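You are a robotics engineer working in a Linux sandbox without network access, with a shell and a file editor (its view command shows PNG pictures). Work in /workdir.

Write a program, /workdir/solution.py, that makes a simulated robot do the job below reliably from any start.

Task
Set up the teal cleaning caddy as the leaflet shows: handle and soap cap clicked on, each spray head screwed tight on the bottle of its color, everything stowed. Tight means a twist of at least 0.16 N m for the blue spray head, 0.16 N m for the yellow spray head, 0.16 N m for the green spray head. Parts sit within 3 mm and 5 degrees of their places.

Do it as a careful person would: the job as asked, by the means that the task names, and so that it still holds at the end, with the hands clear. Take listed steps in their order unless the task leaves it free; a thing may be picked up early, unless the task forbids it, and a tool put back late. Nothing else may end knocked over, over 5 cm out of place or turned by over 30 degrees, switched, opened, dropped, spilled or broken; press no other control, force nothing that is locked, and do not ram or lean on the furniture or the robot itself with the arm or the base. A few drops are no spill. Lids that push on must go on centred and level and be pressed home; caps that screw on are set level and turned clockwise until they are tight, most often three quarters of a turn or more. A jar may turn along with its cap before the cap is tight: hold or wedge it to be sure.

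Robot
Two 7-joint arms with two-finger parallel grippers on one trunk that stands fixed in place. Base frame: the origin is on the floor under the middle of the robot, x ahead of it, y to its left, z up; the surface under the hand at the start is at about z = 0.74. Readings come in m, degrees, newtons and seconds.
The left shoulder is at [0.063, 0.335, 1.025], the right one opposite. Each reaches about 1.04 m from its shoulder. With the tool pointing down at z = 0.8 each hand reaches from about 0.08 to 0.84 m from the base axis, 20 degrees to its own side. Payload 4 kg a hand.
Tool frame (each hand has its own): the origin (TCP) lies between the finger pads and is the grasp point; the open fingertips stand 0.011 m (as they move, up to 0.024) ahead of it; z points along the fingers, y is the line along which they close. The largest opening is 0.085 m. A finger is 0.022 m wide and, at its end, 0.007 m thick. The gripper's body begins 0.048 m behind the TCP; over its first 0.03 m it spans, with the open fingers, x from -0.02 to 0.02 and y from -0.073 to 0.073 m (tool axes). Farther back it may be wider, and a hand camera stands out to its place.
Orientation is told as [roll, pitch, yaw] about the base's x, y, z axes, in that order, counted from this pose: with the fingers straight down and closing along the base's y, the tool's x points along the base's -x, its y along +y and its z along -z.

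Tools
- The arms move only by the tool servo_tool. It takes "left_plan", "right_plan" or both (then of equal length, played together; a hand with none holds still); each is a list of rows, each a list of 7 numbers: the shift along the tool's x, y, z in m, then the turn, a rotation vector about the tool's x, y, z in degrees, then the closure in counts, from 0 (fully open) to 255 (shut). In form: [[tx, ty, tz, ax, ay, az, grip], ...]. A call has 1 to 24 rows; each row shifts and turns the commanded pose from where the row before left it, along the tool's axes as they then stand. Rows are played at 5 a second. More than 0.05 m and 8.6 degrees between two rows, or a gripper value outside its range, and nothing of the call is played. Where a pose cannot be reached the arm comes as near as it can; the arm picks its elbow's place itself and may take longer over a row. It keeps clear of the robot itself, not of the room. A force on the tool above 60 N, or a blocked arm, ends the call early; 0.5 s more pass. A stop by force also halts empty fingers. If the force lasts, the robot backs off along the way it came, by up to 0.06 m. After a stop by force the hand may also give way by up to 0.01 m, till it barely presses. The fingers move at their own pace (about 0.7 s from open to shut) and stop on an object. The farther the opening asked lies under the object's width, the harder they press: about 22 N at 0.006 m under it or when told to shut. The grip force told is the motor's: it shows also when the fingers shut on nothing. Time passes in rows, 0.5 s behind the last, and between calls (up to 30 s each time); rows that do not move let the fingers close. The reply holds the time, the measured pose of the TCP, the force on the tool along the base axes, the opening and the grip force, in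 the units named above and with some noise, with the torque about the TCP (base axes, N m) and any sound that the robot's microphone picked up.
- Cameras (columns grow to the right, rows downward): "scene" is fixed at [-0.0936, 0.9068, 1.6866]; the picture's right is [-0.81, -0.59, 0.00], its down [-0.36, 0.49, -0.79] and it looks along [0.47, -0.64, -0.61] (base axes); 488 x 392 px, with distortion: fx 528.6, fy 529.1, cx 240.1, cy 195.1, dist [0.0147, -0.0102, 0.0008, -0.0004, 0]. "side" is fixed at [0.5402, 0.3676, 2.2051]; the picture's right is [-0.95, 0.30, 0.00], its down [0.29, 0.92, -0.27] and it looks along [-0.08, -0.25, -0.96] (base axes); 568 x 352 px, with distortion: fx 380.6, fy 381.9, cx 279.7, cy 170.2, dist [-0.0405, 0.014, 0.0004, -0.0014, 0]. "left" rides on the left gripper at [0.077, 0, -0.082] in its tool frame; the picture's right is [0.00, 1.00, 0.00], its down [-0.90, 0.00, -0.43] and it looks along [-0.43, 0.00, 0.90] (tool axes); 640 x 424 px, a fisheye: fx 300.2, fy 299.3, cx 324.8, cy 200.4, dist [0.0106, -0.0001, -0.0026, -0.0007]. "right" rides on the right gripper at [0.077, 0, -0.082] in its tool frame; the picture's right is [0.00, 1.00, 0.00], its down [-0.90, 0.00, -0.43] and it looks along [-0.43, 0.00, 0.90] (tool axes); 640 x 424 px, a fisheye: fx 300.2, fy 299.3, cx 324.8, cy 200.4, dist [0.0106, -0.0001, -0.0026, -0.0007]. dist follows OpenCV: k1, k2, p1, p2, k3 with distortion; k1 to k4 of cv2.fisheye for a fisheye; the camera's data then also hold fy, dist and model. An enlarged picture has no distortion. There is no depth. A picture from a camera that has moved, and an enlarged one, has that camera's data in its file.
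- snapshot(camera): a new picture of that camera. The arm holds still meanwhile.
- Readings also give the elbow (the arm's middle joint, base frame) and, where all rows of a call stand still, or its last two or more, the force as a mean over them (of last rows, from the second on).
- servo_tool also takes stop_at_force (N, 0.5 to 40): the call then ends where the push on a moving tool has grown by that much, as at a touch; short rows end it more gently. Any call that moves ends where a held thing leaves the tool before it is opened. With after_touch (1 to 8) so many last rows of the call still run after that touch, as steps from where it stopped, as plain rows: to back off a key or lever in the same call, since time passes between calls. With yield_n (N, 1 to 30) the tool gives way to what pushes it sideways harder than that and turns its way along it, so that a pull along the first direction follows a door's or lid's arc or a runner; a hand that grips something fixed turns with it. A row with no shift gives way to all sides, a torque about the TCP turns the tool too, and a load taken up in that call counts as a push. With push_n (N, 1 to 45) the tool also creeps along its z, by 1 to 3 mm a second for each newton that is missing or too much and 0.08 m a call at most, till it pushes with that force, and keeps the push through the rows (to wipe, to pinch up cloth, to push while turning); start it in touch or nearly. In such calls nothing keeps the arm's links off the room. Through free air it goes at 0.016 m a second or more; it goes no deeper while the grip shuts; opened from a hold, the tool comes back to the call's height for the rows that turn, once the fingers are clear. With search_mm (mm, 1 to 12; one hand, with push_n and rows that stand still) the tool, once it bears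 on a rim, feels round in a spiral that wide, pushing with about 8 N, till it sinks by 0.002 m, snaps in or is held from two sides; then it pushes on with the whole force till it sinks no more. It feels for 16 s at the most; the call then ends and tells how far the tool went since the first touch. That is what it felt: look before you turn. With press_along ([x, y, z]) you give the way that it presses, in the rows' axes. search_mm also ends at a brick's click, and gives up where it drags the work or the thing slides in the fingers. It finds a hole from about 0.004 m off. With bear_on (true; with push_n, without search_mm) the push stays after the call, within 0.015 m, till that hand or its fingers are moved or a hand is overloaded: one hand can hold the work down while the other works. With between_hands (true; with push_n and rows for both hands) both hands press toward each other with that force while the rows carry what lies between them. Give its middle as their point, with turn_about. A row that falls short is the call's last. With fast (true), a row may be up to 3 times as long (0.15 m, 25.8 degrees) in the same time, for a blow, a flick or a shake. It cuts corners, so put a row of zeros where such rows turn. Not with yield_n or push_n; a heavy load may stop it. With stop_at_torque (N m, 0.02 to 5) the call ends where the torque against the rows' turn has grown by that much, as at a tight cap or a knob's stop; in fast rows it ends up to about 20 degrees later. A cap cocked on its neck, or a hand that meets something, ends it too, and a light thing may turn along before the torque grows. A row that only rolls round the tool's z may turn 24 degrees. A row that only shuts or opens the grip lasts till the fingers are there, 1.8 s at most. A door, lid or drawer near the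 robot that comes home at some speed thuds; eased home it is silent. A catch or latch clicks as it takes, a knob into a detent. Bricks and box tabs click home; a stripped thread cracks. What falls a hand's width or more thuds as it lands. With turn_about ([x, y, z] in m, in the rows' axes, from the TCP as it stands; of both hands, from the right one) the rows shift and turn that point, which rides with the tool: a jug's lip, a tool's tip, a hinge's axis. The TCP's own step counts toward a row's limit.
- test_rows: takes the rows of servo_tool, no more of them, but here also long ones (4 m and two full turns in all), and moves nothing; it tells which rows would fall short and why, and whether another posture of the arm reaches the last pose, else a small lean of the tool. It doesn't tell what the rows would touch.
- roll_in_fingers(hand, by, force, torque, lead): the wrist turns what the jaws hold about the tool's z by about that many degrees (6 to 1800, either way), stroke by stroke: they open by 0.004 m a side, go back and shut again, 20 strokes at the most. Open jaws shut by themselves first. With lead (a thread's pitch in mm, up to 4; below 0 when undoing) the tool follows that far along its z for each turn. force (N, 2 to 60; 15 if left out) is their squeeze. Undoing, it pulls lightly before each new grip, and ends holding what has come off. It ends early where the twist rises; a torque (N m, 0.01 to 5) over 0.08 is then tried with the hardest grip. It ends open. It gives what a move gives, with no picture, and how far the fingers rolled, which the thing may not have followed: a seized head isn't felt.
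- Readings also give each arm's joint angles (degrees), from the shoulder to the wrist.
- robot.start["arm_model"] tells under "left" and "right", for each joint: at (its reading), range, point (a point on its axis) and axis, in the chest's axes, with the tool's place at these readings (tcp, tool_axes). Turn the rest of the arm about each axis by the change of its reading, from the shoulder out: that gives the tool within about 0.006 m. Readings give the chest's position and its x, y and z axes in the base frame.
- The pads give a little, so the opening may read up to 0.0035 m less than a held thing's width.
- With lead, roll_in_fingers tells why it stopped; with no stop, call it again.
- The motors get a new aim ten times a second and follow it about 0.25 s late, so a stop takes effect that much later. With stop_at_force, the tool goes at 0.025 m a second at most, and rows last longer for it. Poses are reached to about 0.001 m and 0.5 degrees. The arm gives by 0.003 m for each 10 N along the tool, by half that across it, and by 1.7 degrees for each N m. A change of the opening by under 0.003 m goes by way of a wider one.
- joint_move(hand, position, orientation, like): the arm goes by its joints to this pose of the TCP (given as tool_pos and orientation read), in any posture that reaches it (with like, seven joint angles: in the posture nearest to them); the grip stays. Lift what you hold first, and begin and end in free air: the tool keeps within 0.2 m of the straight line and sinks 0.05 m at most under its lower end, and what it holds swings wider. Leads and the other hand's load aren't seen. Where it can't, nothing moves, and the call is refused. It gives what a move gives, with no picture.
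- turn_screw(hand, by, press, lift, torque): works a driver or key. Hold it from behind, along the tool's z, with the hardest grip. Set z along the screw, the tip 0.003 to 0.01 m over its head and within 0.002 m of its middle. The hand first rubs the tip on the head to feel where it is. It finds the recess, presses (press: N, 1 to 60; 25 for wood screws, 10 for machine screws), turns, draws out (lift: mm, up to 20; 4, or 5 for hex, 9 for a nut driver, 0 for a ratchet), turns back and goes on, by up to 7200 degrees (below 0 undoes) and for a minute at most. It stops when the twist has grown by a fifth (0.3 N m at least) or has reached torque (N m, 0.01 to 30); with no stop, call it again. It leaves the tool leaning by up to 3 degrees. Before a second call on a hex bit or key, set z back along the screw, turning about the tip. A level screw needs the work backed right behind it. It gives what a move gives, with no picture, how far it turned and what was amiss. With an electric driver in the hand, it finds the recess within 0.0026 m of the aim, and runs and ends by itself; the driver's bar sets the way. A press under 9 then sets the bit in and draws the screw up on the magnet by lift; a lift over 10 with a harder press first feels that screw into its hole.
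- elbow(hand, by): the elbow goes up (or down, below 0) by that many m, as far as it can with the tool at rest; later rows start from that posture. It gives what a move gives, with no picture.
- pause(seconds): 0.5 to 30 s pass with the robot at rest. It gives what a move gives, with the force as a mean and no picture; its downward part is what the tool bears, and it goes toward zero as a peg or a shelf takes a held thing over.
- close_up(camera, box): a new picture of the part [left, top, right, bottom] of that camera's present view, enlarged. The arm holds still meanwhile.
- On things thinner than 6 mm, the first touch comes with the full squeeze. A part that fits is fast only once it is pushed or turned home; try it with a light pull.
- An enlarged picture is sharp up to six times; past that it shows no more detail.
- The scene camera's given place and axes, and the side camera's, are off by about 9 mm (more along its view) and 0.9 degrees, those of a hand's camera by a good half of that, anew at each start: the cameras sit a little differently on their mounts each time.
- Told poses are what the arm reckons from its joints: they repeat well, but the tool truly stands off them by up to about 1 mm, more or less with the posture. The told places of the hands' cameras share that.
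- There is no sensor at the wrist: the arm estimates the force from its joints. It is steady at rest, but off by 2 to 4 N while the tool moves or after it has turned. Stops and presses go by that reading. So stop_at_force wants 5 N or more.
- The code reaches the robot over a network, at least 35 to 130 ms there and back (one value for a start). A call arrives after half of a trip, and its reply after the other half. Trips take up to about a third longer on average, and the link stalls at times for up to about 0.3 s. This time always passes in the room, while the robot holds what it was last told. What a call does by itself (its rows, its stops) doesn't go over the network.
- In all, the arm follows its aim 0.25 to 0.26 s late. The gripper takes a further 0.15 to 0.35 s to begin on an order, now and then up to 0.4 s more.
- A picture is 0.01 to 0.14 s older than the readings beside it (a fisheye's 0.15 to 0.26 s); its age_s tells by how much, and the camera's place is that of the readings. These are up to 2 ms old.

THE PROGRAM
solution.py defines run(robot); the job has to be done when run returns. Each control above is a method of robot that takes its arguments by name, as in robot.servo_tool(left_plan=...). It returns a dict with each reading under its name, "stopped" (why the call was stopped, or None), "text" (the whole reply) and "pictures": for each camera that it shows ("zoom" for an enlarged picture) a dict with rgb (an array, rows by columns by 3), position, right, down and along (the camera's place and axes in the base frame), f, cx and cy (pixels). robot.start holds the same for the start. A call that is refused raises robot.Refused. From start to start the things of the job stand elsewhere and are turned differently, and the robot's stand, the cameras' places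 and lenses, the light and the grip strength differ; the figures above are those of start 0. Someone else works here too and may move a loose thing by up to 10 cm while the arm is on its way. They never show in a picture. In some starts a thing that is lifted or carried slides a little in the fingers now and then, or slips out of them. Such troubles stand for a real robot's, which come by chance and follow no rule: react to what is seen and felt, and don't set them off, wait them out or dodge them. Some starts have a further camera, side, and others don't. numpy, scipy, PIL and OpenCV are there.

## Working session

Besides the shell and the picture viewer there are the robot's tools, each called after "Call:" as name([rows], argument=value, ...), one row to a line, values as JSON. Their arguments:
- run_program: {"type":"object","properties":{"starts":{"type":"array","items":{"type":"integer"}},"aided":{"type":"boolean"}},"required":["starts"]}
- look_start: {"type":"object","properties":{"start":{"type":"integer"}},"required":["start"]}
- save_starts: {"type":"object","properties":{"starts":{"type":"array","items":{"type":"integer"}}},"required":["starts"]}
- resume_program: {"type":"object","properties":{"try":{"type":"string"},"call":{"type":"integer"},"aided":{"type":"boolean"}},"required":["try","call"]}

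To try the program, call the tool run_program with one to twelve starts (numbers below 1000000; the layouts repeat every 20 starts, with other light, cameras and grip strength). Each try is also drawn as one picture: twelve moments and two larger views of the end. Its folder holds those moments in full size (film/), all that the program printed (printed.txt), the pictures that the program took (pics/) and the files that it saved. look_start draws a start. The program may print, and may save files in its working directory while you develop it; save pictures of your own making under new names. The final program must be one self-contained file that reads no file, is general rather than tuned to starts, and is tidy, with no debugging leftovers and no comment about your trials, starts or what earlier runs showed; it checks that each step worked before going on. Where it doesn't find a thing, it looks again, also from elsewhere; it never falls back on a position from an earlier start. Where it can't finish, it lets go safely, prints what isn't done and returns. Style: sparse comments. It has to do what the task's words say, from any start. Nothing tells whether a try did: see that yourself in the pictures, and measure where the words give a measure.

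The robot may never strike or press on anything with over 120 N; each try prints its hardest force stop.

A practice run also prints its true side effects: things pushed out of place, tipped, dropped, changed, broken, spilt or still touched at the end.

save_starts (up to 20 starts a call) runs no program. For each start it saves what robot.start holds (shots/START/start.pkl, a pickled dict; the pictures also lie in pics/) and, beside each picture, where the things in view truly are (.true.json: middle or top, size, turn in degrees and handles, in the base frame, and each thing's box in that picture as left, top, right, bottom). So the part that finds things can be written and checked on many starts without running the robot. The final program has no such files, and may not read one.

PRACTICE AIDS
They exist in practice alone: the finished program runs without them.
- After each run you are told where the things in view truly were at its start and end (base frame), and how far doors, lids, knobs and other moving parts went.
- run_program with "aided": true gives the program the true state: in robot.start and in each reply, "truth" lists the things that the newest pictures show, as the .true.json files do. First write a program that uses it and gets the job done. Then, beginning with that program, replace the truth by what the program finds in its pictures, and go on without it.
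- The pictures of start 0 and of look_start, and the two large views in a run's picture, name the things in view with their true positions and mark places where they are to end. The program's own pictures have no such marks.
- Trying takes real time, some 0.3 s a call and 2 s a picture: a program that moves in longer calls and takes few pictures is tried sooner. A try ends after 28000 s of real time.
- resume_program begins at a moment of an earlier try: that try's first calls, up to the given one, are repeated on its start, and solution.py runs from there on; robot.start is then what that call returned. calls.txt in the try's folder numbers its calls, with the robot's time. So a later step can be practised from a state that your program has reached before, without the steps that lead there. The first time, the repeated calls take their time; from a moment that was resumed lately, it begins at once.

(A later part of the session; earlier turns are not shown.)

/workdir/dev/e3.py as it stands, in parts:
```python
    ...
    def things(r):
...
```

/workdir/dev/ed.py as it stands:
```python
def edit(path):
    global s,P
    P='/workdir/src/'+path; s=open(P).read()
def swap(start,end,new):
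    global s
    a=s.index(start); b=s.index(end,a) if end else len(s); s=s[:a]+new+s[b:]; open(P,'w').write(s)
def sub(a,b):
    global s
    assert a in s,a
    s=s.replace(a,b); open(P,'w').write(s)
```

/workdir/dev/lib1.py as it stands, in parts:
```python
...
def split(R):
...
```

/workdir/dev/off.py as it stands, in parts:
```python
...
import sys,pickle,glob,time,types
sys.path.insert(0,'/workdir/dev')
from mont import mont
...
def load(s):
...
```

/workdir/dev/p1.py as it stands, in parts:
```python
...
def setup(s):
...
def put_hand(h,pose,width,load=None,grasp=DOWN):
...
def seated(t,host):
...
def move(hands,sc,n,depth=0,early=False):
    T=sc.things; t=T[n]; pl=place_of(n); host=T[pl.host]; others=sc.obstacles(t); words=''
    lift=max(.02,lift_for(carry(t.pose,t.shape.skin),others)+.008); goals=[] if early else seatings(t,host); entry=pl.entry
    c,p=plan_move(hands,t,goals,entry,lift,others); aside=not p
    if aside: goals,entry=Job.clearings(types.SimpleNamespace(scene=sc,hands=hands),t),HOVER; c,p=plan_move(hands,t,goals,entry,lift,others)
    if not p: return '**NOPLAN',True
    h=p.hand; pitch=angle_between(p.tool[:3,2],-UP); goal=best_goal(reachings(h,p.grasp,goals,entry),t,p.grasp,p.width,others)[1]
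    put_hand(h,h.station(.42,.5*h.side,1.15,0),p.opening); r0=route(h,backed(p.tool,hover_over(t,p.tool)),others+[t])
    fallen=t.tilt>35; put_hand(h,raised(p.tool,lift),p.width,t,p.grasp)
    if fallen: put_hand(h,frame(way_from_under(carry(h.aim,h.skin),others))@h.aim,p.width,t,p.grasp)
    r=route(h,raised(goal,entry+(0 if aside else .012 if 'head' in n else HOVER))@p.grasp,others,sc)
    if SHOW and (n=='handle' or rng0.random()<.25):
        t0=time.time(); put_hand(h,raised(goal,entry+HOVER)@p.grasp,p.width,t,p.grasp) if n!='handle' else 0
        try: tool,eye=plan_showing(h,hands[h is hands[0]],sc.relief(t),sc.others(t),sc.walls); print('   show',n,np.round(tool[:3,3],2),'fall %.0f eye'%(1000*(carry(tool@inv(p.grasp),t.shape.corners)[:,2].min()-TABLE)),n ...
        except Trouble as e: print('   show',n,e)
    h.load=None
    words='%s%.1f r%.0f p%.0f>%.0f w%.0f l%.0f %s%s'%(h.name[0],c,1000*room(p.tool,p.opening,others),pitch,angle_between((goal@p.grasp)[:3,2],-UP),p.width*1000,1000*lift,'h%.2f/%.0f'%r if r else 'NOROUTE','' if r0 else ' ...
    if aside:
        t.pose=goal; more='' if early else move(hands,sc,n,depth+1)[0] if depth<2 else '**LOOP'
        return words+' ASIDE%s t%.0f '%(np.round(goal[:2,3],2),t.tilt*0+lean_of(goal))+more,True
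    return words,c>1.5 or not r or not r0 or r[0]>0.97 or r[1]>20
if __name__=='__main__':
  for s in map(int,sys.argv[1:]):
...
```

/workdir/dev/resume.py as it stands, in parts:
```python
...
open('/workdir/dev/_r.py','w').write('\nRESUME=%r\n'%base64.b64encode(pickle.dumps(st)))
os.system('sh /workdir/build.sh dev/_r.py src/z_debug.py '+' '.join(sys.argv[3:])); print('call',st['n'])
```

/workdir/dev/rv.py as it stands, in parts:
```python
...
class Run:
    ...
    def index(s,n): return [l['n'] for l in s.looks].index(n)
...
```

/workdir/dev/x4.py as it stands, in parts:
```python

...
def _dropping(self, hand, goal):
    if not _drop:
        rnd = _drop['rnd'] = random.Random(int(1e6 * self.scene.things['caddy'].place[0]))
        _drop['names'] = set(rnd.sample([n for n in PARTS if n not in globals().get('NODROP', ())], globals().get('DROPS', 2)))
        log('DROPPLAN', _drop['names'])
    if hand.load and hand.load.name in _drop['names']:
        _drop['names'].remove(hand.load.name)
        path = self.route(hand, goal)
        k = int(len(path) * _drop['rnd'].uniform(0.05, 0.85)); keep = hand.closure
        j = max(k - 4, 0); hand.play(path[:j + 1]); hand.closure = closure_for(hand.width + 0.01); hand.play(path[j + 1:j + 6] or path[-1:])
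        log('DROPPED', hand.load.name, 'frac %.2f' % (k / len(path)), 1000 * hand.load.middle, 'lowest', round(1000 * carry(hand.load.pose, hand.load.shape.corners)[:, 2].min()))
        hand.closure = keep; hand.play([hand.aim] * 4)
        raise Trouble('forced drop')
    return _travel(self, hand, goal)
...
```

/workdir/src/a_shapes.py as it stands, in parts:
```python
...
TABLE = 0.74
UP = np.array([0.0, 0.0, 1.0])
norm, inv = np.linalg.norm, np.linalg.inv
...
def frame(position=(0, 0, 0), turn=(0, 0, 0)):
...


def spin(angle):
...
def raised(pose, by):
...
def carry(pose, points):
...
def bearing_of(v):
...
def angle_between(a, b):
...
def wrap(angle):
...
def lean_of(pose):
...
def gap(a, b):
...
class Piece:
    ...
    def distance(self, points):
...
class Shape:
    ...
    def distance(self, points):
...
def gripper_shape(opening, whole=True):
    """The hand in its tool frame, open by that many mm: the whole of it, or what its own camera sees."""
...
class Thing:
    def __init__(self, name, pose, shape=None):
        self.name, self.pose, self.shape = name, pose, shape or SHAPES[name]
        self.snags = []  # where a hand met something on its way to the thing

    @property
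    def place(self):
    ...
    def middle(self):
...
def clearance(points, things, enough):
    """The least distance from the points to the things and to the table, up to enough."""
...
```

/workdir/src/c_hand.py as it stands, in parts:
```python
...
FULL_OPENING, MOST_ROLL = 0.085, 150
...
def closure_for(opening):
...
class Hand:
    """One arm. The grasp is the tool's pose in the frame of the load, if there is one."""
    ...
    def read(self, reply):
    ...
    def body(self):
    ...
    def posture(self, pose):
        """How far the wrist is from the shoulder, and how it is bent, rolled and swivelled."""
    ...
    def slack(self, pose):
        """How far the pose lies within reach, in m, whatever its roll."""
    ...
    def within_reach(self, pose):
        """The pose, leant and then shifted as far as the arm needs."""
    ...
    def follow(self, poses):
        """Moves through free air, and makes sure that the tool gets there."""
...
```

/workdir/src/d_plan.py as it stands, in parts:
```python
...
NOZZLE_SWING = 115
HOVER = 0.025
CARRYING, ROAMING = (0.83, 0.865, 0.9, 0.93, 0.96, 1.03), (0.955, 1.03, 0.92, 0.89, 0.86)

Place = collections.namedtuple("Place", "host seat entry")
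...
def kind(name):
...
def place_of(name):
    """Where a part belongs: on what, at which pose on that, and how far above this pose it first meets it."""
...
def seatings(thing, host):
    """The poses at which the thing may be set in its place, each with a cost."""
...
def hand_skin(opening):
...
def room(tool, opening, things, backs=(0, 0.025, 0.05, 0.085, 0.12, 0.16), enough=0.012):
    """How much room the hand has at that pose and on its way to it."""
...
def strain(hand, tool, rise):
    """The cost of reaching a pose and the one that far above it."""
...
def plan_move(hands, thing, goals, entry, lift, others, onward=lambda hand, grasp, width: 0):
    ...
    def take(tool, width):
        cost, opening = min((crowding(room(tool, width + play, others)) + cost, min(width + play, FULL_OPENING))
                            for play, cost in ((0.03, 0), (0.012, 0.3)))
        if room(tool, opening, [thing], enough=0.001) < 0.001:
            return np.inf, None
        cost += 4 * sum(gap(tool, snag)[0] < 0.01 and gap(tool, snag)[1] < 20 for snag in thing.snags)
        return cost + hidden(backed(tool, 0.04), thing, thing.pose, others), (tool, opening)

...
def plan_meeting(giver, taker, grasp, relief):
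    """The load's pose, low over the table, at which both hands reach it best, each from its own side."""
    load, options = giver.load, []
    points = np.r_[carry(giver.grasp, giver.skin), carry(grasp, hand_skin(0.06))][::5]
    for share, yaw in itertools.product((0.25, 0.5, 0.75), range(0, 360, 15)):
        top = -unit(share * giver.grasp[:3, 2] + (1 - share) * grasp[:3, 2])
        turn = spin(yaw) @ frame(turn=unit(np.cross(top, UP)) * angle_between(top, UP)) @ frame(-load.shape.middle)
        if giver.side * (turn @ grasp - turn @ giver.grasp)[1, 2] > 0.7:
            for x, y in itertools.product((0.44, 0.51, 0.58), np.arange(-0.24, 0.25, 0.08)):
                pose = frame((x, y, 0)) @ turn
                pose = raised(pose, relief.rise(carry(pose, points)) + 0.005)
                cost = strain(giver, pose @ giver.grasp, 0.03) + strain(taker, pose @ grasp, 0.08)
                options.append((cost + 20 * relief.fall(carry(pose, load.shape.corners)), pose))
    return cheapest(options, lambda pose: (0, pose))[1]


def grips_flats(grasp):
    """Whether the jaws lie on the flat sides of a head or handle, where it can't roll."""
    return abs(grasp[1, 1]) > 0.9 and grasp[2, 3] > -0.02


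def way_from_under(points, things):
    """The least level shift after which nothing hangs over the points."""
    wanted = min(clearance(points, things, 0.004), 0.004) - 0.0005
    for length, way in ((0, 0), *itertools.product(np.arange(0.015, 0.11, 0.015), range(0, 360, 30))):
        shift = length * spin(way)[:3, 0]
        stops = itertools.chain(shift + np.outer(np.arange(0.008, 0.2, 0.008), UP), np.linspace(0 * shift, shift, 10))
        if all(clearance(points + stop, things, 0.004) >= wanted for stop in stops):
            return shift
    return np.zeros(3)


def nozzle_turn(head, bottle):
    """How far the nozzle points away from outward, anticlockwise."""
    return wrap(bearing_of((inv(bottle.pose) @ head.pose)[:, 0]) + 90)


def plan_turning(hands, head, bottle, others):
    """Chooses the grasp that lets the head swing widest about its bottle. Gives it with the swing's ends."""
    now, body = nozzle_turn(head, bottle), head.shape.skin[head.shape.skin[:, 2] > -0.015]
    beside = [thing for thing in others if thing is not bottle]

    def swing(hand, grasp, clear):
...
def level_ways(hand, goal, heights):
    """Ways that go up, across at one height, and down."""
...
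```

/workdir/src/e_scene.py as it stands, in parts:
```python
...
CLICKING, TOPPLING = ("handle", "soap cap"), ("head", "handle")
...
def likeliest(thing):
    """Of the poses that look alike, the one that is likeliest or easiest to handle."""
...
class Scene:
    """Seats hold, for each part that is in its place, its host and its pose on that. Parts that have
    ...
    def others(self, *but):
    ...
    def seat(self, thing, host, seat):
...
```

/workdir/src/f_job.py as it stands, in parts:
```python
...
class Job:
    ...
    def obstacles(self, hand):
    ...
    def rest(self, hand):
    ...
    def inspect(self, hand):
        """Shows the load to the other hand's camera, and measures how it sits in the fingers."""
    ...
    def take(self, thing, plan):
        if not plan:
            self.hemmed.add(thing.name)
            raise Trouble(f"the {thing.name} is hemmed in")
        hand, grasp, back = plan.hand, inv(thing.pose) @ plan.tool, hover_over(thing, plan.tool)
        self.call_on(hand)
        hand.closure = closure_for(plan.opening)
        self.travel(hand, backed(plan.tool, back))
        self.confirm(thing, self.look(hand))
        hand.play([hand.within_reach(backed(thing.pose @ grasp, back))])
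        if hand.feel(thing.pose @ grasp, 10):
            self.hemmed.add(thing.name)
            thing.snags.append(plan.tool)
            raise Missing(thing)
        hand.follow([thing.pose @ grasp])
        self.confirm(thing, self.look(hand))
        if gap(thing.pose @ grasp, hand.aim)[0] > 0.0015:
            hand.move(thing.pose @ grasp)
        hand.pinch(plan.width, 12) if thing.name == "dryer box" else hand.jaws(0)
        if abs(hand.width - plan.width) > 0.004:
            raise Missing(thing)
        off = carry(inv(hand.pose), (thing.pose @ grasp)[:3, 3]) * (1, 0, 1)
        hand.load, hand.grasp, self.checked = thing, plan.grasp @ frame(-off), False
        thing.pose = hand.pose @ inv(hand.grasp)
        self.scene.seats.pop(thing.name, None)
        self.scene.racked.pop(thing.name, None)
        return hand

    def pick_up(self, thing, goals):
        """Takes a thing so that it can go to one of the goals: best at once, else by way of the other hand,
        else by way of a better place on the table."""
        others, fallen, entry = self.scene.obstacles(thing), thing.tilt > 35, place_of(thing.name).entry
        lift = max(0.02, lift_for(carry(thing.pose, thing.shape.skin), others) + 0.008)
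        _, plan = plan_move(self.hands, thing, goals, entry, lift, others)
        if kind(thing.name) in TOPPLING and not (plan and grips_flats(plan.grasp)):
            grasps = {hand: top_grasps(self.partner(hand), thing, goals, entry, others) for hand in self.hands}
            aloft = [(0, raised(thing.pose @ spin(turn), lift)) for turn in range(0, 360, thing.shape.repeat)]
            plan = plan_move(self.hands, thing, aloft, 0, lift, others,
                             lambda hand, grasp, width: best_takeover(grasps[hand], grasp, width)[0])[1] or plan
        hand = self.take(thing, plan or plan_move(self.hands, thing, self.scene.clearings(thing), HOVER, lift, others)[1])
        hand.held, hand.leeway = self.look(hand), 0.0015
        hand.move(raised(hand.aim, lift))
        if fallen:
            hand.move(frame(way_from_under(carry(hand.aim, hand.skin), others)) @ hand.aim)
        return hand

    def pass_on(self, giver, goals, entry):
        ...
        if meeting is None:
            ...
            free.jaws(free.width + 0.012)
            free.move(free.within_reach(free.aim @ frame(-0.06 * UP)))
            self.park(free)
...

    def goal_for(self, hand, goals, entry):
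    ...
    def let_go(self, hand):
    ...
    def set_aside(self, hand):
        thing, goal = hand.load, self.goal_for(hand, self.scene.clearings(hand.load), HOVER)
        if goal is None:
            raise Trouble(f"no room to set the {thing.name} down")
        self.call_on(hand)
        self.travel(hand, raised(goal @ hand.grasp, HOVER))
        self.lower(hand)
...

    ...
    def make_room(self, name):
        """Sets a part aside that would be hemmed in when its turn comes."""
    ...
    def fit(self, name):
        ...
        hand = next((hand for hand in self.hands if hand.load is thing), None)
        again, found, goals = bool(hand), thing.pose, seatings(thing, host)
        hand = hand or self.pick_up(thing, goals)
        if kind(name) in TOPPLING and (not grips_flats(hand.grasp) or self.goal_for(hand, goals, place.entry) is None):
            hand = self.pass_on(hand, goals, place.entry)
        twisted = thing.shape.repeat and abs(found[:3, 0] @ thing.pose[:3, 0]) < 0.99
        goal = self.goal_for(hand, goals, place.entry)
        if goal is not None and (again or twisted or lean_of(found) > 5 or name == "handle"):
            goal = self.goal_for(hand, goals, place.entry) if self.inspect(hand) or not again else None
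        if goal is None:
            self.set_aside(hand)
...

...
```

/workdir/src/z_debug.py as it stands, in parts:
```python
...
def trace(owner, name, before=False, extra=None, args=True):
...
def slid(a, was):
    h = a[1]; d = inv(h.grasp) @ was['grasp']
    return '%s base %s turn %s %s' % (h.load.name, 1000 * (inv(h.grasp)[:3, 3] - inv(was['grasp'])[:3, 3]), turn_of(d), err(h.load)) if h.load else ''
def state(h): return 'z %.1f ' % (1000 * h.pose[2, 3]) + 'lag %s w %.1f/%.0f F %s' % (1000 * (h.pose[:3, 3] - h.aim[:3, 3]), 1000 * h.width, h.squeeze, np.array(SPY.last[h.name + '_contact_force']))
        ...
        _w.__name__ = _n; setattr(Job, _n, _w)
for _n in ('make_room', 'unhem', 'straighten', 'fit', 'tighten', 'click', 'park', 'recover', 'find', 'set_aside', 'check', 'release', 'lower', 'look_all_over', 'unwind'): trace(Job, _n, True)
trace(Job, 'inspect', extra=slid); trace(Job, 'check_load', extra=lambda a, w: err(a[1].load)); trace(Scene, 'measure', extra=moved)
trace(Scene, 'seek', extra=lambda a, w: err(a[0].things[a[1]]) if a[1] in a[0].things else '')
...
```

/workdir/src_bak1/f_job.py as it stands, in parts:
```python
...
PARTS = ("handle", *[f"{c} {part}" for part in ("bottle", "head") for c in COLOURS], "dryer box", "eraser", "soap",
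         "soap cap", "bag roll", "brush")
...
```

```bash
cd /workdir && cat > /tmp/e.py <<'EOF'
import sys; sys.path.insert(0,'/workdir/dev')
from ed import *
edit('d_plan.py')
sub("    return abs(grasp[1, 1]) > 0.9 and grasp[2, 3] > -0.02\n","    return abs(grasp[1, 1]) > 0.9\n")
edit('f_job.py')
swap('''        again, found, goals = bool(hand)''','''        if goal is None:
            self.set_aside(hand)
        else:
            self.put''','''        again, found, goals = bool(hand), thing.pose, seatings(thing, host)
        hand = first = hand or self.pick_up(thing, goals)
        twisted = thing.shape.repeat and abs(found[:3, 0] @ thing.pose[:3, 0]) < 0.99
        if kind(name) in TOPPLING and (not grips_flats(hand.grasp) or self.goal_for(hand, goals, place.entry) is None):
            hand = self.pass_on(hand, goals, place.entry)
        goal = self.goal_for(hand, goals, place.entry)
        if goal is not None and (again or twisted or hand is not first or lean_of(found) > 5 or name == "handle"):
            goal = self.goal_for(hand, goals, place.entry) if self.inspect(hand) or not again else None
''')
EOF
python3 /tmp/e.py; cat > dev/p8.py <<'EOF'
"""p8.py seed count kinds | p8.py all layouts..: the real Job on a blind kinematic fake"""
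from p1 import *
import off
OUT=[]
def say(*a): OUT.append(' '.join(map(str,a)))
def play(h,poses,**o):
    h.aim=h.pose=poses[-1]; h.roll=h.posture(h.pose)[2]; h.joints=[0]*7
    if h.closure<255 and not h.load: h.width=FULL_OPENING*(1-h.closure/255); h.squeeze=0
    if h.load: h.load.pose=h.pose@inv(h.grasp)
Hand.play=play; Hand.swing=lambda h,g:play(h,[g]); Hand.look=lambda h:None; Hand.feel=lambda h,g,f=8:play(h,[g]); Hand.press=lambda h,p,f:setattr(h,'sounds','snap')
def jaws(h,o):
    h.closure=closure_for(o); h.width=o; h.squeeze=0
    if o==0:
        p=min((carry(inv(h.pads),carry(t.pose,t.shape.skin)) for t in JOB.scene.others()),key=lambda p:norm(p,axis=1).min())
        h.width=JOB.want; h.squeeze=30
Hand.jaws=jaws; Hand.pinch=lambda h,w,f:jaws(h,0)
class Fake(Job):
    def look(s,h): pass
    def confirm(s,*a): pass
    def check_load(s,*a): pass
    def measure_held(s,*a): return True
    def find(s,t): pass
    def take(s,t,p):
        if p: s.want=p.width; say('take',p.hand.name[0],'w%.0f p%.0f r%.0f'%(1000*p.width,angle_between(p.tool[:3,2],-UP),1000*room(p.tool,p.opening,s.scene.obstacles(t))))
        return Job.take(s,t,p)
    def pass_on(s,g,goals,e):
        s.want=.0195 if 'head' in g.load.name else .014; r=Job.pass_on(s,g,goals,e); say('PASS' if r is not g else 'nopass'); return r
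    def release(s,h,host,seat): say('put p%.0f'%angle_between(h.pose[:3,2],-UP)); s.scene.seat(h.load,host,seat if 'head' not in h.load.name else frame(UP*.1205)@spin(-90)); s.let_go(h)
    def lower(s,h): say('ASIDE',np.round(h.load.middle[:2],2),'t%.0f'%h.load.tilt); h.move(raised(h.aim,-HOVER)); s.let_go(h)
    def unhem(s,n): say('unhem'); Job.unhem(s,n)
Scene.measure=lambda *a:(1,100)
_pm=off.plan_meeting
def pm(g,t,grasp,relief):
    r=_pm(g,t,grasp,relief); global MEET
    if r is not None:
        say('meet',np.round(r[:3,3],2),'lean %.0f %.0f'%tuple(angle_between((r@x)[:3,2],-UP) for x in(g.grasp,grasp)),'gap %.0f'%(1000*clearance(carry(raised(grasp,2),hand_skin(.05)),[Thing('h',raised(g.grasp,2),g.body.shape)],.05)))
        MEET.append([Thing(g.load.name,r),Thing('h',r@g.grasp,g.body.shape),Thing('h',r@grasp,gripper_shape(50))])
    return r
off.plan_meeting=pm; MEET=[]
def make(s):
    global JOB
    hands,sc=setup(s); JOB=j=Fake.__new__(Fake); j.hands,j.scene,j.busy,j.faint,j.hemmed,j.checked,j.unvetted=hands,sc,None,set(),set(),False,list(PARTS[7:])
    for h in hands: h.swing(j.rest(h))
    return j
def do(j,n):
    for k in range(4):
        try:
            if n in j.hemmed: j.unhem(n)
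            j.fit(n)
        except Trouble as e:
            say('!!',e)
            if any(h.load for h in j.hands): return
        if n in j.scene.seats and not any(h.load for h in j.hands): return True
    say('**FAIL')
def lying(t,sc,rng):
    for k in range(500):
        lean=[(100,0,0),(-100,0,0)][rng.integers(2)] if kind(t.name)=='head' else [(90,0,0),(-90,0,0),(0,90,0)][rng.integers(2 if t.name=='handle' else 3)]
        f=rng.uniform(-.1,.9); spot=t.place[:2]*(1-f)+sc.things['caddy'].place[:2]*f+rng.normal(size=2)*.06
        P=frame((*spot,0),(0,0,rng.uniform(0,360)))@frame(turn=lean)@frame(-t.shape.middle); P=raised(P,TABLE-carry(P,t.shape.corners)[:,2].min())
        near,far,right,left=sc.area
        if near+.02<spot[0]<far-.02 and right+.02<spot[1]<left-.02 and clearance(carry(raised(P,.003),t.shape.skin),sc.others(t),.002)>=.002: return likeliest(Thing(t.name,P))
if __name__=='__main__':
  if sys.argv[1]=='all':
    for s in map(int,sys.argv[2:]):
        j=make(s); t0=time.time(); odd=[]
        for n in PARTS[7:]:
            OUT.clear(); j.make_room(n)
            if OUT: odd.append('EARLY '+n+': '+', '.join(OUT))
        for n in PARTS:
            OUT.clear(); do(j,n)
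            if len(OUT)!=2 or int(OUT[0].split('r')[-1])<5 or max(int(re.findall(r' p(\d+)',o)[0]) for o in OUT)>35: odd.append(n+': '+', '.join(OUT))
            if 'head' in n:
                T=j.scene.things; c,p=plan_turning(j.hands,T[n],T[place_of(n).host],j.scene.obstacles(T[n]))
                if not p or p[1][1]-p[1][0]<150: odd.append('turn %s %s'%(n,p and p[1]))
        print(s,'%.0fs'%(time.time()-t0),' | '.join(odd),flush=True)
  else:
    for i in range(int(sys.argv[2])):
        rng=np.random.default_rng(1000*int(sys.argv[1])+i)
        if os.environ.get('ONLY') and str(i) not in os.environ['ONLY'].split(): continue
        s=int(rng.integers(20)); j=make(s); sc=j.scene; T=sc.things
        n=rng.choice([p for p in PARTS if not sys.argv[3:] or kind(p) in sys.argv[3:]])
        for m in PARTS[:PARTS.index(n)]: seated(T[m],T[place_of(m).host]); sc.seat(T[m],T[place_of(m).host],inv(T[place_of(m).host].pose)@T[m].pose); sc.fast.add(m)
        t=T[n]; P=lying(t,sc,rng); t0=time.time(); OUT.clear()
        if P is None: continue
        t.pose=P; near=min((o.shape.distance(carry(inv(o.pose),carry(t.pose,t.shape.skin))).min(),o.name) for o in sc.others(t))
        head='%d L%d %s %s top%4.0f near %s %.0f:'%(i,s,n,np.round(t.middle[:2],2),wrap(bearing_of(t.pose[:,2])),near[1],1000*near[0])
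        do(j,n); print(head,', '.join(OUT),'%.0fs'%(time.time()-t0),flush=True)
EOF
cd dev; export OMP_NUM_THREADS=1 OPENBLAS_NUM_THREADS=1; (timeout 400 python3 p8.py 1 12 head > /tmp/a.txt 2>&1 & timeout 400 python3 p8.py 2 8 handle > /tmp/b.txt 2>&1; wait); cat /tmp/a.txt /tmp/b.txt
```

```text
0 L4 yellow head [0.58 0.32] top -62 near stand 16: take l w58 p6 r12, meet [ 0.58 -0.1   0.89] lean 53 53 gap 12, PASS, put p8 14s
1 L18 yellow head [0.7  0.19] top -67 near leaflet -0: take l w58 p6 r10, meet [0.58 0.06 0.86] lean 53 53 gap 12, PASS, put p8 12s
2 L12 yellow head [0.43 0.27] top  12 near caddy 45: take l w58 p2 r12, meet [ 0.59 -0.25  0.84] lean 49 49 gap 10, PASS, put p8 11s
3 L5 blue head [0.49 0.24] top -10 near caddy 4: take l w4 p2 r12, meet [ 0.49 -0.25  0.87] lean 49 49 gap 50, PASS, put p0 11s
4 L14 blue head [0.58 0.28] top-102 near stand 10: take l w58 p2 r12, meet [ 0.5  -0.18  0.87] lean 49 49 gap 11, !! no clear way for the left hand 9s
5 L8 blue head [0.62 0.26] top 148 near stand 5: take l w80 p6 r5, meet [0.56 0.06 0.87] lean 51 51 gap 8, PASS, put p40 8s
6 L10 yellow head [0.55 0.26] top -94 near stand 24: take l w58 p6 r12, meet [0.5  0.16 0.91] lean 87 19 gap 11, PASS, put p0 12s
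7 L1 blue head [0.63 0.17] top  52 near caddy 5: take l w58 p2 r12, meet [0.57 0.15 0.88] lean 49 49 gap 11, PASS, put p16 9s
8 L7 blue head [0.59 0.37] top-136 near stand 17: take l w58 p10 r10, meet [0.51 0.15 0.86] lean 72 18 gap 11, PASS, put p32 8s
9 L14 blue head [0.48 0.4 ] top-171 near stand 23: take l w58 p6 r12, meet [0.44 0.23 0.86] lean 86 19 gap 13, PASS, put p16 8s
10 L13 blue head [0.67 0.2 ] top -37 near caddy 4: take l w58 p14 r1, meet [ 0.57 -0.1   0.91] lean 57 57 gap 14, PASS, put p8 8s
11 L5 blue head [0.48 0.29] top -98 near stand 16: take l w58 p2 r12, meet [ 0.49 -0.25  0.86] lean 49 49 gap 10, PASS, put p8 13s
0 L4 handle [ 0.44 -0.29] top 131 near eraser 10: take r w19 p0 r6, meet [0.43 0.03 0.83] lean 45 45 gap 20, PASS, put p0 14s
1 L0 handle [ 0.56 -0.6 ] top  29 near holder 28: take r w19 p0 r6, meet [0.5  0.03 0.83] lean 45 45 gap 20, !! no clear way for the right hand 6s
2 L16 handle [ 0.54 -0.29] top   7 near holder 21: take r w19 p8 r6, meet [ 0.58 -0.27  0.78] lean 72 18 gap 15, PASS, put p0 12s
3 L15 handle [ 0.37 -0.52] top  85 near holder 7: take r w19 p8 r6, meet [ 0.42 -0.05  0.83] lean 45 45 gap 23, PASS, put p0 10s
5 L6 handle [ 0.58 -0.52] top -76 near holder -0: take r w19 p0 r6, meet [ 0.5  -0.02  0.83] lean 72 18 gap 20, PASS, put p0 11s
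6 L3 handle [ 0.67 -0.32] top  19 near holder 0: take r w19 p0 r6, meet [ 0.54 -0.05  0.83] lean 45 45 gap 20, PASS, put p0 14s
7 L7 handle [ 0.65 -0.46] top 105 near holder 10: take r w19 p0 r5, meet [ 0.59 -0.26  0.81] lean 72 18 gap 20, PASS, put p0 9s
```

```bash
cd /workdir && cat > /tmp/e.py <<'EOF'
import sys; sys.path.insert(0,'/workdir/dev')
from ed import *
edit('d_plan.py')
sub('''                cost = strain(giver, pose @ giver.grasp, 0.03) + strain(taker, pose @ grasp, 0.08)
''','''                cost = strain(giver, pose @ giver.grasp, 0.03) + strain(taker, pose @ grasp, 0.08)
                cost += strain(giver, pose @ giver.grasp @ RETREAT, 0) / 2 + 4 * gap(pose, load.pose)[0]
''')
sub("HOVER = 0.025\n","HOVER = 0.025\nRETREAT = frame(-0.1 * UP)\n")
edit('f_job.py')
sub("free.aim @ frame(-0.06 * UP)","free.aim @ RETREAT")
EOF
python3 /tmp/e.py; cd dev; export OMP_NUM_THREADS=1 OPENBLAS_NUM_THREADS=1; (timeout 500 python3 p8.py 1 30 head > /tmp/a.txt 2>&1 & (timeout 200 python3 p8.py 2 12 handle; timeout 300 python3 p8.py 3 18 head) > /tmp/b.txt 2>&1; wait); cat /tmp/a.txt /tmp/b.txt | grep -c PASS;  cat /tmp/a.txt /tmp/b.txt | grep -E '!!|ASIDE|FAIL|nopass|Error|w4 ' | cut -c1-260; cat /tmp/a.txt /tmp/b.txt | grep -v PASS | wc -l
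```

```text
53
3 L5 blue head [0.49 0.24] top -10 near caddy 4: take l w4 p2 r12, meet [ 0.49 -0.25  0.87] lean 49 49 gap 50, PASS, put p0 15s
4 L14 blue head [0.58 0.28] top-102 near stand 10: take l w58 p2 r12, meet [ 0.5  -0.18  0.87] lean 49 49 gap 11, !! no clear way for the left hand 12s
12 L14 blue head [0.59 0.29] top-128 near stand 6: take l w80 p2 r6, meet [0.53 0.23 0.87] lean 79 19 gap 12, !! no clear way for the left hand 14s
13 L2 green head [0.54 0.16] top 167 near stand 29: take l w4 p2 r12, meet [0.43 0.06 0.92] lean 49 49 gap 50, PASS, put p0 15s
21 L3 yellow head [0.62 0.24] top-168 near caddy 18: take l w4 p2 r12, meet [0.46 0.23 0.88] lean 49 49 gap 50, PASS, put p0 19s
22 L17 blue head [0.43 0.16] top -36 near soap 2: take l w4 p2 r12, meet [ 0.42 -0.09  0.9 ] lean 49 49 gap 50, PASS, put p0 19s
25 L14 green head [0.71 0.33] top -38 near leaflet 0: take l w4 p39 r8, !! no clear way for the left hand, take l w4 p39 r8, !! no clear way for the left hand, take l w4 p39 r8, !! no clear way for the left hand, take l w4 p39 r8, !! no clear way for the left 
1 L0 handle [ 0.56 -0.6 ] top  29 near holder 28: take r w19 p0 r6, meet [ 0.51 -0.32  0.87] lean 18 72 gap 20, !! no clear way for the right hand 9s
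8 L13 handle [ 0.68 -0.57] top -96 near holder 19: !! the handle is hemmed in, unhem, !! the handle is hemmed in, unhem, !! the handle is hemmed in, unhem, !! the handle is hemmed in, **FAIL 25s
8 L15 green head [0.66 0.2 ] top   6 near leaflet -0: take l w4 p2 r12, meet [0.45 0.14 0.87] lean 49 49 gap 50, PASS, put p0 13s
5
```

```bash
cd /workdir/dev; export OMP_NUM_THREADS=1 OPENBLAS_NUM_THREADS=1; cat > q3.py <<'EOF'
import p8,traceback,sys
from p8 import *
_t=Job.travel
def tr(s,h,g):
    try: _t(s,h,g)
    except Trouble:
        print('FROM',[f.name for f in traceback.extract_stack()[-4:-1]],h.name,h.load and h.load.name,h.aim[:3,3].round(2),h.aim[:3,2].round(2),np.round(h.posture(h.aim),2),'to',g[:3,3].round(2),g[:3,2].round(2),np.round(h.posture(g),2),round(h.slack(g),3))
        body=h.skin; things=s.obstacles(h)
        for legs in level_ways(h,h.within_reach(g),ROAMING[:2]):
            for k,leg in enumerate(legs):
                print(' leg',k,min((round(1000*clearance(carry(p,body),[t],.03)),t.name,i,len(leg)) for i,p in enumerate(leg) for t in things))
        raise
Job.travel=tr
src=open('p8.py').read(); exec(src[src.index("if __name__"):].replace("if __name__=='__main__':","if 1:").replace('do(j,n); print','p8.do(j,n); print'))
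EOF
ONLY="4 12" python3 q3.py 1 30 head & ONLY=1 python3 q3.py 2 12 handle; wait
```

```text
FROM ['fit', 'pass_on', 'pass_on'] right handle [ 0.64 -0.59  0.9 ] [-0.  0. -1.] [  0.66  76.28 -37.02   0.  ] to [ 0.53 -0.18  0.93] [-0.    0.32 -0.95] [ 0.52 58.67  4.86 21.59] 0.109
 leg 0 (-51, 'walls', 0, 3)
 leg 1 (-8, 'walls', 0, 9)
 leg 2 (30, 'bag roll', 0, 3)
 leg 0 (-51, 'walls', 0, 5)
 leg 1 (-6, 'walls', 0, 9)
 leg 2 (30, 'bag roll', 0, 5)
1 L0 handle [ 0.56 -0.6 ] top  29 near holder 28: take r w19 p0 r6, meet [ 0.51 -0.32  0.87] lean 18 72 gap 20, !! no clear way for the right hand 9s
FROM ['fit', 'pass_on', 'pass_on'] left blue head [0.57 0.25 0.79] [ 0.01  0.03 -1.  ] [  0.52  44.5  -90.83   2.85] to [ 0.5  -0.17  0.88] [-0.48 -0.58 -0.66] [   0.67   83.09 -130.96  -48.  ] 0.057
 leg 0 (-3, 'stand', 1, 6)
 leg 1 (30, 'bag roll', 0, 9)
 leg 2 (30, 'bag roll', 0, 5)
 leg 0 (-1, 'stand', 1, 8)
 leg 1 (30, 'bag roll', 0, 9)
 leg 2 (30, 'bag roll', 0, 7)
4 L14 blue head [0.58 0.28] top-102 near stand 10: take l w58 p2 r12, meet [ 0.5  -0.18  0.87] lean 49 49 gap 11, !! no clear way for the left hand 12s
FROM ['fit', 'pass_on', 'pass_on'] left blue head [0.54 0.23 0.78] [ 0.02  0.03 -1.  ] [   0.49   38.12 -113.79    2.91] to [0.53 0.22 0.93] [-0.01 -0.98 -0.2 ] [   0.51   91.52 -135.79  -64.47] 0.054
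 leg 0 (-4, 'yellow head', 1, 6)
 leg 1 (30, 'bag roll', 0, 11)
 leg 2 (28, 'stand', 4, 5)
 leg 0 (-7, 'yellow head', 1, 8)
 leg 1 (30, 'bag roll', 0, 11)
 leg 2 (28, 'stand', 7, 8)
12 L14 blue head [0.59 0.29] top-128 near stand 6: take l w80 p2 r6, meet [0.53 0.23 0.87] lean 79 19 gap 12, !! no clear way for the left hand 13s
```

```bash
cd /workdir && cat > /tmp/e.py <<'EOF'
import sys; sys.path.insert(0,'/workdir/dev')
from ed import *
edit('d_plan.py')
swap('def way_from_under','def nozzle_turn','''def way_from_under(points, things):
    """The shortest way, as shifts, to a place where nothing hangs over the points."""
    wanted, steps = min(clearance(points, things, 0.004), 0.004) - 0.0005, np.r_[np.eye(3), -np.eye(3)[:2]].astype(int)

    def free(cell):
        return clearance(points + 0.01 * np.array(cell), things, 0.004) >= wanted

    free, ways = functools.lru_cache(maxsize=None)(free), {(0, 0, 0): []}
    queue = collections.deque(ways)
    while queue and len(ways) < 1500:
        x, y, z = cell = queue.popleft()
        if all(free((x, y, above)) for above in range(z, 20)):
            return ways[cell]
        for near in map(tuple, cell + steps):
            if near not in ways and free(near):
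                ways[near] = ways[cell] + [0.01 * np.array(near)]
                queue.append(near)
    return []


''')
edit('f_job.py')
sub('''        if fallen:
            hand.move(frame(way_from_under(carry(hand.aim, hand.skin), others)) @ hand.aim)
''','''        if fallen and (way := way_from_under(carry(hand.aim, hand.skin), others)):
            hand.follow([frame(shift) @ hand.aim for shift in way])
''')
edit('../dev/p1.py')
sub("    if fallen: put_hand(h,frame(way_from_under(carry(h.aim,h.skin),others))@h.aim,p.width,t,p.grasp)\n","")
EOF
python3 /tmp/e.py; cd dev; export OMP_NUM_THREADS=1 OPENBLAS_NUM_THREADS=1; ONLY="4 12 25" python3 q3.py 1 30 head > /tmp/a.txt & timeout 560 python3 p8.py all 0 1 2 3 4 5 6 7 8 9 10 11 12 13 14 15 16 17 18 19 > /tmp/b.txt 2>&1; wait; cut -c1-250 /tmp/a.txt | head -24; cut -c1-400 /tmp/b.txt
```

```text
4 L14 blue head [0.58 0.28] top-102 near stand 10: take l w58 p2 r12, meet [ 0.5  -0.18  0.87] lean 49 49 gap 11, PASS, put p16 16s
12 L14 blue head [0.59 0.29] top-128 near stand 6: take l w80 p2 r6, meet [0.53 0.23 0.87] lean 79 19 gap 12, PASS, put p16 16s
FROM ['pick_up', 'take', 'take'] left None [0.42 0.52 1.15] [-0. -0. -1.] [ 0.6  94.47 -0.   -0.  ] to [0.67 0.32 0.82] [-0.03  0.64 -0.77] [ 0.65 80.06 -4.9  36.93] 0.073
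 leg 0 (30, 'bag roll', 0, 1)
 leg 1 (30, 'bag roll', 0, 14)
 leg 2 (-1, 'stand', 4, 5)
 leg 0 (30, 'bag roll', 0, 1)
 leg 1 (30, 'bag roll', 0, 13)
 leg 2 (-1, 'stand', 6, 8)
FROM ['pick_up', 'take', 'take'] left None [0.42 0.52 1.15] [-0. -0. -1.] [ 0.6  94.47 -0.   -0.  ] to [0.67 0.32 0.82] [-0.03  0.64 -0.77] [ 0.65 80.06 -4.9  36.93] 0.073
 leg 0 (30, 'bag roll', 0, 1)
 leg 1 (30, 'bag roll', 0, 14)
 leg 2 (-1, 'stand', 4, 5)
 leg 0 (30, 'bag roll', 0, 1)
 leg 1 (30, 'bag roll', 0, 13)
 leg 2 (-1, 'stand', 6, 8)
FROM ['pick_up', 'take', 'take'] left None [0.42 0.52 1.15] [-0. -0. -1.] [ 0.6  94.47 -0.   -0.  ] to [0.67 0.32 0.82] [-0.03  0.64 -0.77] [ 0.65 80.06 -4.9  36.93] 0.073
 leg 0 (30, 'bag roll', 0, 1)
 leg 1 (30, 'bag roll', 0, 14)
 leg 2 (-1, 'stand', 4, 5)
 leg 0 (30, 'bag roll', 0, 1)
 leg 1 (30, 'bag roll', 0, 13)
 leg 2 (-1, 'stand', 6, 8)
FROM ['pick_up', 'take', 'take'] left None [0.42 0.52 1.15] [-0. -0. -1.] [ 0.6  94.47 -0.   -0.  ] to [0.67 0.32 0.82] [-0.03  0.64 -0.77] [ 0.65 80.06 -4.9  36.93] 0.073
0 82s 
1 75s 
2 83s 
3 70s 
4 89s 
5 64s 
6 90s 
```

```bash
cd /workdir && cat > /tmp/e.py <<'EOF'
import sys; sys.path.insert(0,'/workdir/dev')
from ed import *
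edit('f_job.py')
sub("            thing.snags.append(plan.tool)\n","")
sub('''        hand.closure = closure_for(plan.opening)
''','''        thing.failed.append(plan.tool)
        hand.closure = closure_for(plan.opening)
''')
sub('''        thing.pose = hand.pose @ inv(hand.grasp)
        self.scene.seats.pop''','''        thing.pose, thing.failed = hand.pose @ inv(hand.grasp), []
        self.scene.seats.pop''')
edit('a_shapes.py')
sub("        self.snags = []  # where a hand met something on its way to the thing\n","        self.failed = []  # the tool's poses in grasps that didn't work\n")
edit('d_plan.py')
sub("gap(tool, snag)[0] < 0.01 and gap(tool, snag)[1] < 20 for snag in thing.snags","gap(tool, tried)[0] < 0.01 and gap(tool, tried)[1] < 20 for tried in thing.failed")
edit('z_debug.py')
sub("'look_all_over', 'unwind')","'look_all_over', 'unwind', 'pass_on')")
sub("trace(Job, 'inspect', extra=slid);","trace(Job, 'measure_held', extra=slid); trace(globals(), 'fit_held', args=False); trace(globals(), 'plan_meeting');")
EOF
python3 /tmp/e.py; cat > dev/x5.py <<'EOF'

# heads and handle are dropped; no screwing; ends when the heads sit
DROPS=4; NODROP=[n for n in PARTS if kind(n) not in TOPPLING]; CAP=1500
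_left=Job.steps_left
def _few(self):
    return [s for s in _left(self) if s[0].__name__ not in ('tighten','check') and (s[1] in PARTS[:7] or s[1]=='caddy')]
Job.steps_left=_few
EOF
sed -i "s/uniform(0.05, 0.85)/uniform(0.05, globals().get('LATEST', 0.85))/" dev/x4.py; echo "LATEST=0.55" >> dev/x5.py
sh build.sh src/z_debug.py dev/x4.py dev/x5.py; cd dev;  export OMP_NUM_THREADS=1 OPENBLAS_NUM_THREADS=1; (nice -n 19 python3 p8.py all 7 8 9 10 11 12 13 14 15 16 17 18 19 > /tmp/b.txt 2>&1 &)
```

```text
2383 solution.py
```

Call:
run_program(starts=[30,51,41,44], aided=true)

```text
start 30: the program ran to its end; ended at 1137 s after 563 calls; force stops 0; side effects: none; picture: runs/035_start30/film.png
truly, at the start (base frame, m): cleaning caddy middle [0.622, 0.007, 0.77], turned 88.0 degrees; blue spray bottle middle [0.591, 0.293, 0.808], turned 61.0 degrees; yellow spray bottle middle [0.425, 0.244, 0.808], turned 173.0 degrees; green spray bottle middle [0.533, 0.193, 0.808], turned -91.0 degrees; dryer sheet box middle [0.605, -0.417, 0.79], turned 179.0 degrees; eraser pad middle [0.579, -0.193, 0.787], turned 60.0 degrees; soap bottle middle [0.471, 0.097, 0.791], turned 67.0 degrees; trash bag roll middle [0.47, 0.015, 0.787], turned -122.0 degrees; scrub brush middle [0.653, -0.211, 0.789], turned 177.0 degrees; caddy handle middle [0.616, -0.324, 0.826], turned -10.0 degrees; blue spray head middle [0.582, 0.407, 0.84], turned -83.0 degrees; yellow spray head middle [0.666, 0.418, 0.84], turned -83.0 degrees; green spray head middle [0.75, 0.428, 0.84], turned -83.0 degrees; soap cap middle [0.484, -0.185, 0.75], turned -110.0 degrees; drying stand middle [0.668, 0.404, 0.8], turned -83.0 degrees; slotted holder middle [0.617, -0.322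, 0.758], turned -100.0 degrees
truly, at the end (base frame, m): cleaning caddy middle [0.623, 0.006, 0.77], turned 87.0 degrees; blue spray bottle middle [0.571, -0.073, 0.812], turned 54.0 degrees; yellow spray bottle middle [0.576, 0.008, 0.812], turned -166.0 degrees; green spray bottle middle [0.579, 0.09, 0.812], turned -131.0 degrees; dryer sheet box middle [0.605, -0.417, 0.79], turned 179.0 degrees; eraser pad middle [0.579, -0.193, 0.787], turned 60.0 degrees; soap bottle middle [0.471, 0.097, 0.791], turned 67.0 degrees; trash bag roll middle [0.47, 0.015, 0.787], turned -122.0 degrees; scrub brush middle [0.653, -0.211, 0.789], turned 177.0 degrees; caddy handle middle [0.623, 0.006, 0.825], turned 87.0 degrees; blue spray head middle [0.558, -0.073, 0.845], turned -2.0 degrees; yellow spray head middle [0.562, 0.008, 0.845], turned -2.0 degrees; green spray head middle [0.566, 0.091, 0.845], turned -3.0 degrees; soap cap middle [0.484, -0.185, 0.75], turned -110.0 degrees
The caddy is set up.

start 51: the program ran to its end; ended at 1460 s after 635 calls; force stops 0; side effects: kit green head on the floor; picture: runs/035_start51/film.png
truly, at the start (base frame, m): cleaning caddy middle [0.556, 0.108, 0.77], turned -94.0 degrees; blue spray bottle middle [0.813, 0.468, 0.808], turned -49.0 degrees; yellow spray bottle middle [0.401, 0.124, 0.808], turned -21.0 degrees; green spray bottle middle [0.579, 0.357, 0.808], turned -178.0 degrees; dryer sheet box middle [0.739, -0.168, 0.79], turned -137.0 degrees; eraser pad middle [0.433, -0.101, 0.787], turned 126.0 degrees; soap bottle middle [0.439, -0.203, 0.791], turned -178.0 degrees; trash bag roll middle [0.547, -0.404, 0.787], turned 27.0 degrees; scrub brush middle [0.699, -0.02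, 0.789], turned -85.0 degrees; caddy handle middle [0.534, -0.294, 0.826], turned 0.0 degrees; blue spray head middle [0.475, 0.463, 0.84], turned -88.0 degrees; yellow spray head middle [0.56, 0.466, 0.84], turned -88.0 degrees; green spray head middle [0.645, 0.468, 0.84], turned -88.0 degrees; soap cap middle [0.663, -0.111, 0.75], turned -136.0 degrees; drying stand middle [0.56, 0.453, 0.8], turned -88.0 degrees; slotted holder middle [0.534, -0.293, 0.758], turned -90.0 degrees
truly, at the end (base frame, m): cleaning caddy middle [0.557, 0.107, 0.77], turned -93.0 degrees; blue spray bottle middle [0.61, 0.187, 0.812], turned -113.0 degrees; yellow spray bottle middle [0.605, 0.103, 0.812], turned -84.0 degrees; green spray bottle middle [0.599, 0.023, 0.812], turned 163.0 degrees; dryer sheet box middle [0.739, -0.168, 0.79], turned -137.0 degrees; eraser pad middle [0.433, -0.101, 0.787], turned 126.0 degrees; soap bottle middle [0.439, -0.203, 0.791], turned -178.0 degrees; trash bag roll middle [0.547, -0.404, 0.787], turned 27.0 degrees; scrub brush middle [0.699, -0.02, 0.789], turned -85.0 degrees; caddy handle middle [0.557, 0.107, 0.825], turned 87.0 degrees; blue spray head middle [0.624, 0.186, 0.845], turned 177.0 degrees; yellow spray head middle [0.618, 0.103, 0.845], turned 177.0 degrees; green spray head middle [0.426, 0.103, 0.023], turned -155.0 degrees; soap cap middle [0.663, -0.111, 0.75], turned -136.0 degrees; leaflet middle [0.835, 0.115, 0.873], turned -90.0 degrees; slotted holder middle [0.533, -0.292, 0.758], turned -89.0 degrees
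CRASH

start 41: the program ran to its end; ended at 1501 s after 675 calls; force stops 0; side effects: none; picture: runs/035_start41/film.png
truly, at the start (base frame, m): cleaning caddy middle [0.592, -0.041, 0.77], turned -92.0 degrees; blue spray bottle middle [0.481, 0.204, 0.808], turned -113.0 degrees; yellow spray bottle middle [0.702, 0.196, 0.808], turned -88.0 degrees; green spray bottle middle [0.597, 0.159, 0.808], turned -41.0 degrees; dryer sheet box middle [0.739, -0.131, 0.79], turned 82.0 degrees; eraser pad middle [0.519, -0.234, 0.787], turned 156.0 degrees; soap bottle middle [0.451, -0.043, 0.791], turned -123.0 degrees; trash bag roll middle [0.773, -0.518, 0.787], turned -2.0 degrees; scrub brush middle [0.69, -0.271, 0.789], turned 10.0 degrees; caddy handle middle [0.648, -0.427, 0.826], turned -2.0 degrees; blue spray head middle [0.575, 0.357, 0.84], turned -82.0 degrees; yellow spray head middle [0.659, 0.37, 0.84], turned -82.0 degrees; green spray head middle [0.743, 0.382, 0.84], turned -82.0 degrees; soap cap middle [0.555, -0.298, 0.75], turned 60.0 degrees
truly, at the end (base frame, m): cleaning caddy middle [0.591, -0.04, 0.77], turned -91.0 degrees; blue spray bottle middle [0.641, 0.041, 0.812], turned -123.0 degrees; yellow spray bottle middle [0.637, -0.041, 0.812], turned -74.0 degrees; green spray bottle middle [0.635, -0.122, 0.812], turned -72.0 degrees; dryer sheet box middle [0.739, -0.131, 0.79], turned 82.0 degrees; eraser pad middle [0.428, -0.161, 0.752], turned 131.0 degrees; soap bottle middle [0.451, -0.043, 0.791], turned -123.0 degrees; trash bag roll middle [0.773, -0.518, 0.787], turned -2.0 degrees; scrub brush middle [0.69, -0.271, 0.789], turned 10.0 degrees; caddy handle middle [0.591, -0.04, 0.825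], turned -91.0 degrees; blue spray head middle [0.654, 0.041, 0.845], turned 179.0 degrees; yellow spray head middle [0.691, 0.278, 0.763], turned 85.0 degrees; green spray head middle [0.708, 0.365, 0.84], turned -70.0 degrees; soap cap middle [0.554, -0.284, 0.75], turned 65.0 degrees; slotted holder middle [0.648, -0.426, 0.758], turned -92.0 degrees
CRASH

start 44: the program ran to its end; ended at 1514 s after 700 calls; force stops 0; side effects: none; picture: runs/035_start44/film.png
truly, at the start (base frame, m): cleaning caddy middle [0.476, 0.099, 0.77], turned -5.0 degrees; blue spray bottle middle [0.355, 0.36, 0.808], turned 69.0 degrees; yellow spray bottle middle [0.544, 0.252, 0.808], turned 102.0 degrees; green spray bottle middle [0.454, 0.255, 0.808], turned 78.0 degrees; dryer sheet box middle [0.534, -0.092, 0.79], turned -100.0 degrees; eraser pad middle [0.483, -0.19, 0.787], turned 28.0 degrees; soap bottle middle [0.43, -0.058, 0.791], turned 40.0 degrees; trash bag roll middle [0.745, -0.196, 0.787], turned 69.0 degrees; scrub brush middle [0.579, -0.201, 0.789], turned 104.0 degrees; caddy handle middle [0.598, -0.376, 0.826], turned 11.0 degrees; blue spray head middle [0.54, 0.39, 0.84], turned -55.0 degrees; yellow spray head middle [0.609, 0.439, 0.84], turned -55.0 degrees; green spray head middle [0.679, 0.487, 0.84], turned -55.0 degrees; soap cap middle [0.608, -0.061, 0.75], turned 95.0 degrees; drying stand middle [0.617, 0.428, 0.8], turned -55.0 degrees; slotted holder middle [0.598, -0.374, 0.758], turned -79.0 degrees
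truly, at the end (base frame, m): cleaning caddy middle [0.477, 0.097, 0.77], turned -5.0 degrees; blue spray bottle middle [0.399, 0.152, 0.812], turned 33.0 degrees; yellow spray bottle middle [0.481, 0.145, 0.812], turned -178.0 degrees; green spray bottle middle [0.564, 0.137, 0.812], turned 103.0 degrees; dryer sheet box middle [0.534, -0.092, 0.79], turned -100.0 degrees; eraser pad middle [0.483, -0.19, 0.787], turned 28.0 degrees; soap bottle middle [0.43, -0.058, 0.791], turned 40.0 degrees; trash bag roll middle [0.745, -0.196, 0.787], turned 69.0 degrees; scrub brush middle [0.579, -0.201, 0.789], turned 104.0 degrees; caddy handle middle [0.477, 0.097, 0.825], turned -5.0 degrees; blue spray head middle [0.4, 0.166, 0.845], turned -95.0 degrees; yellow spray head middle [0.483, 0.158, 0.845], turned -95.0 degrees; green spray head middle [0.709, 0.497, 0.845], turned -68.0 degrees; soap cap middle [0.608, -0.061, 0.75], turned 95.0 degrees; drying stand middle [0.652, 0.427, 0.8], turned -43.0 degrees
CRASH
```

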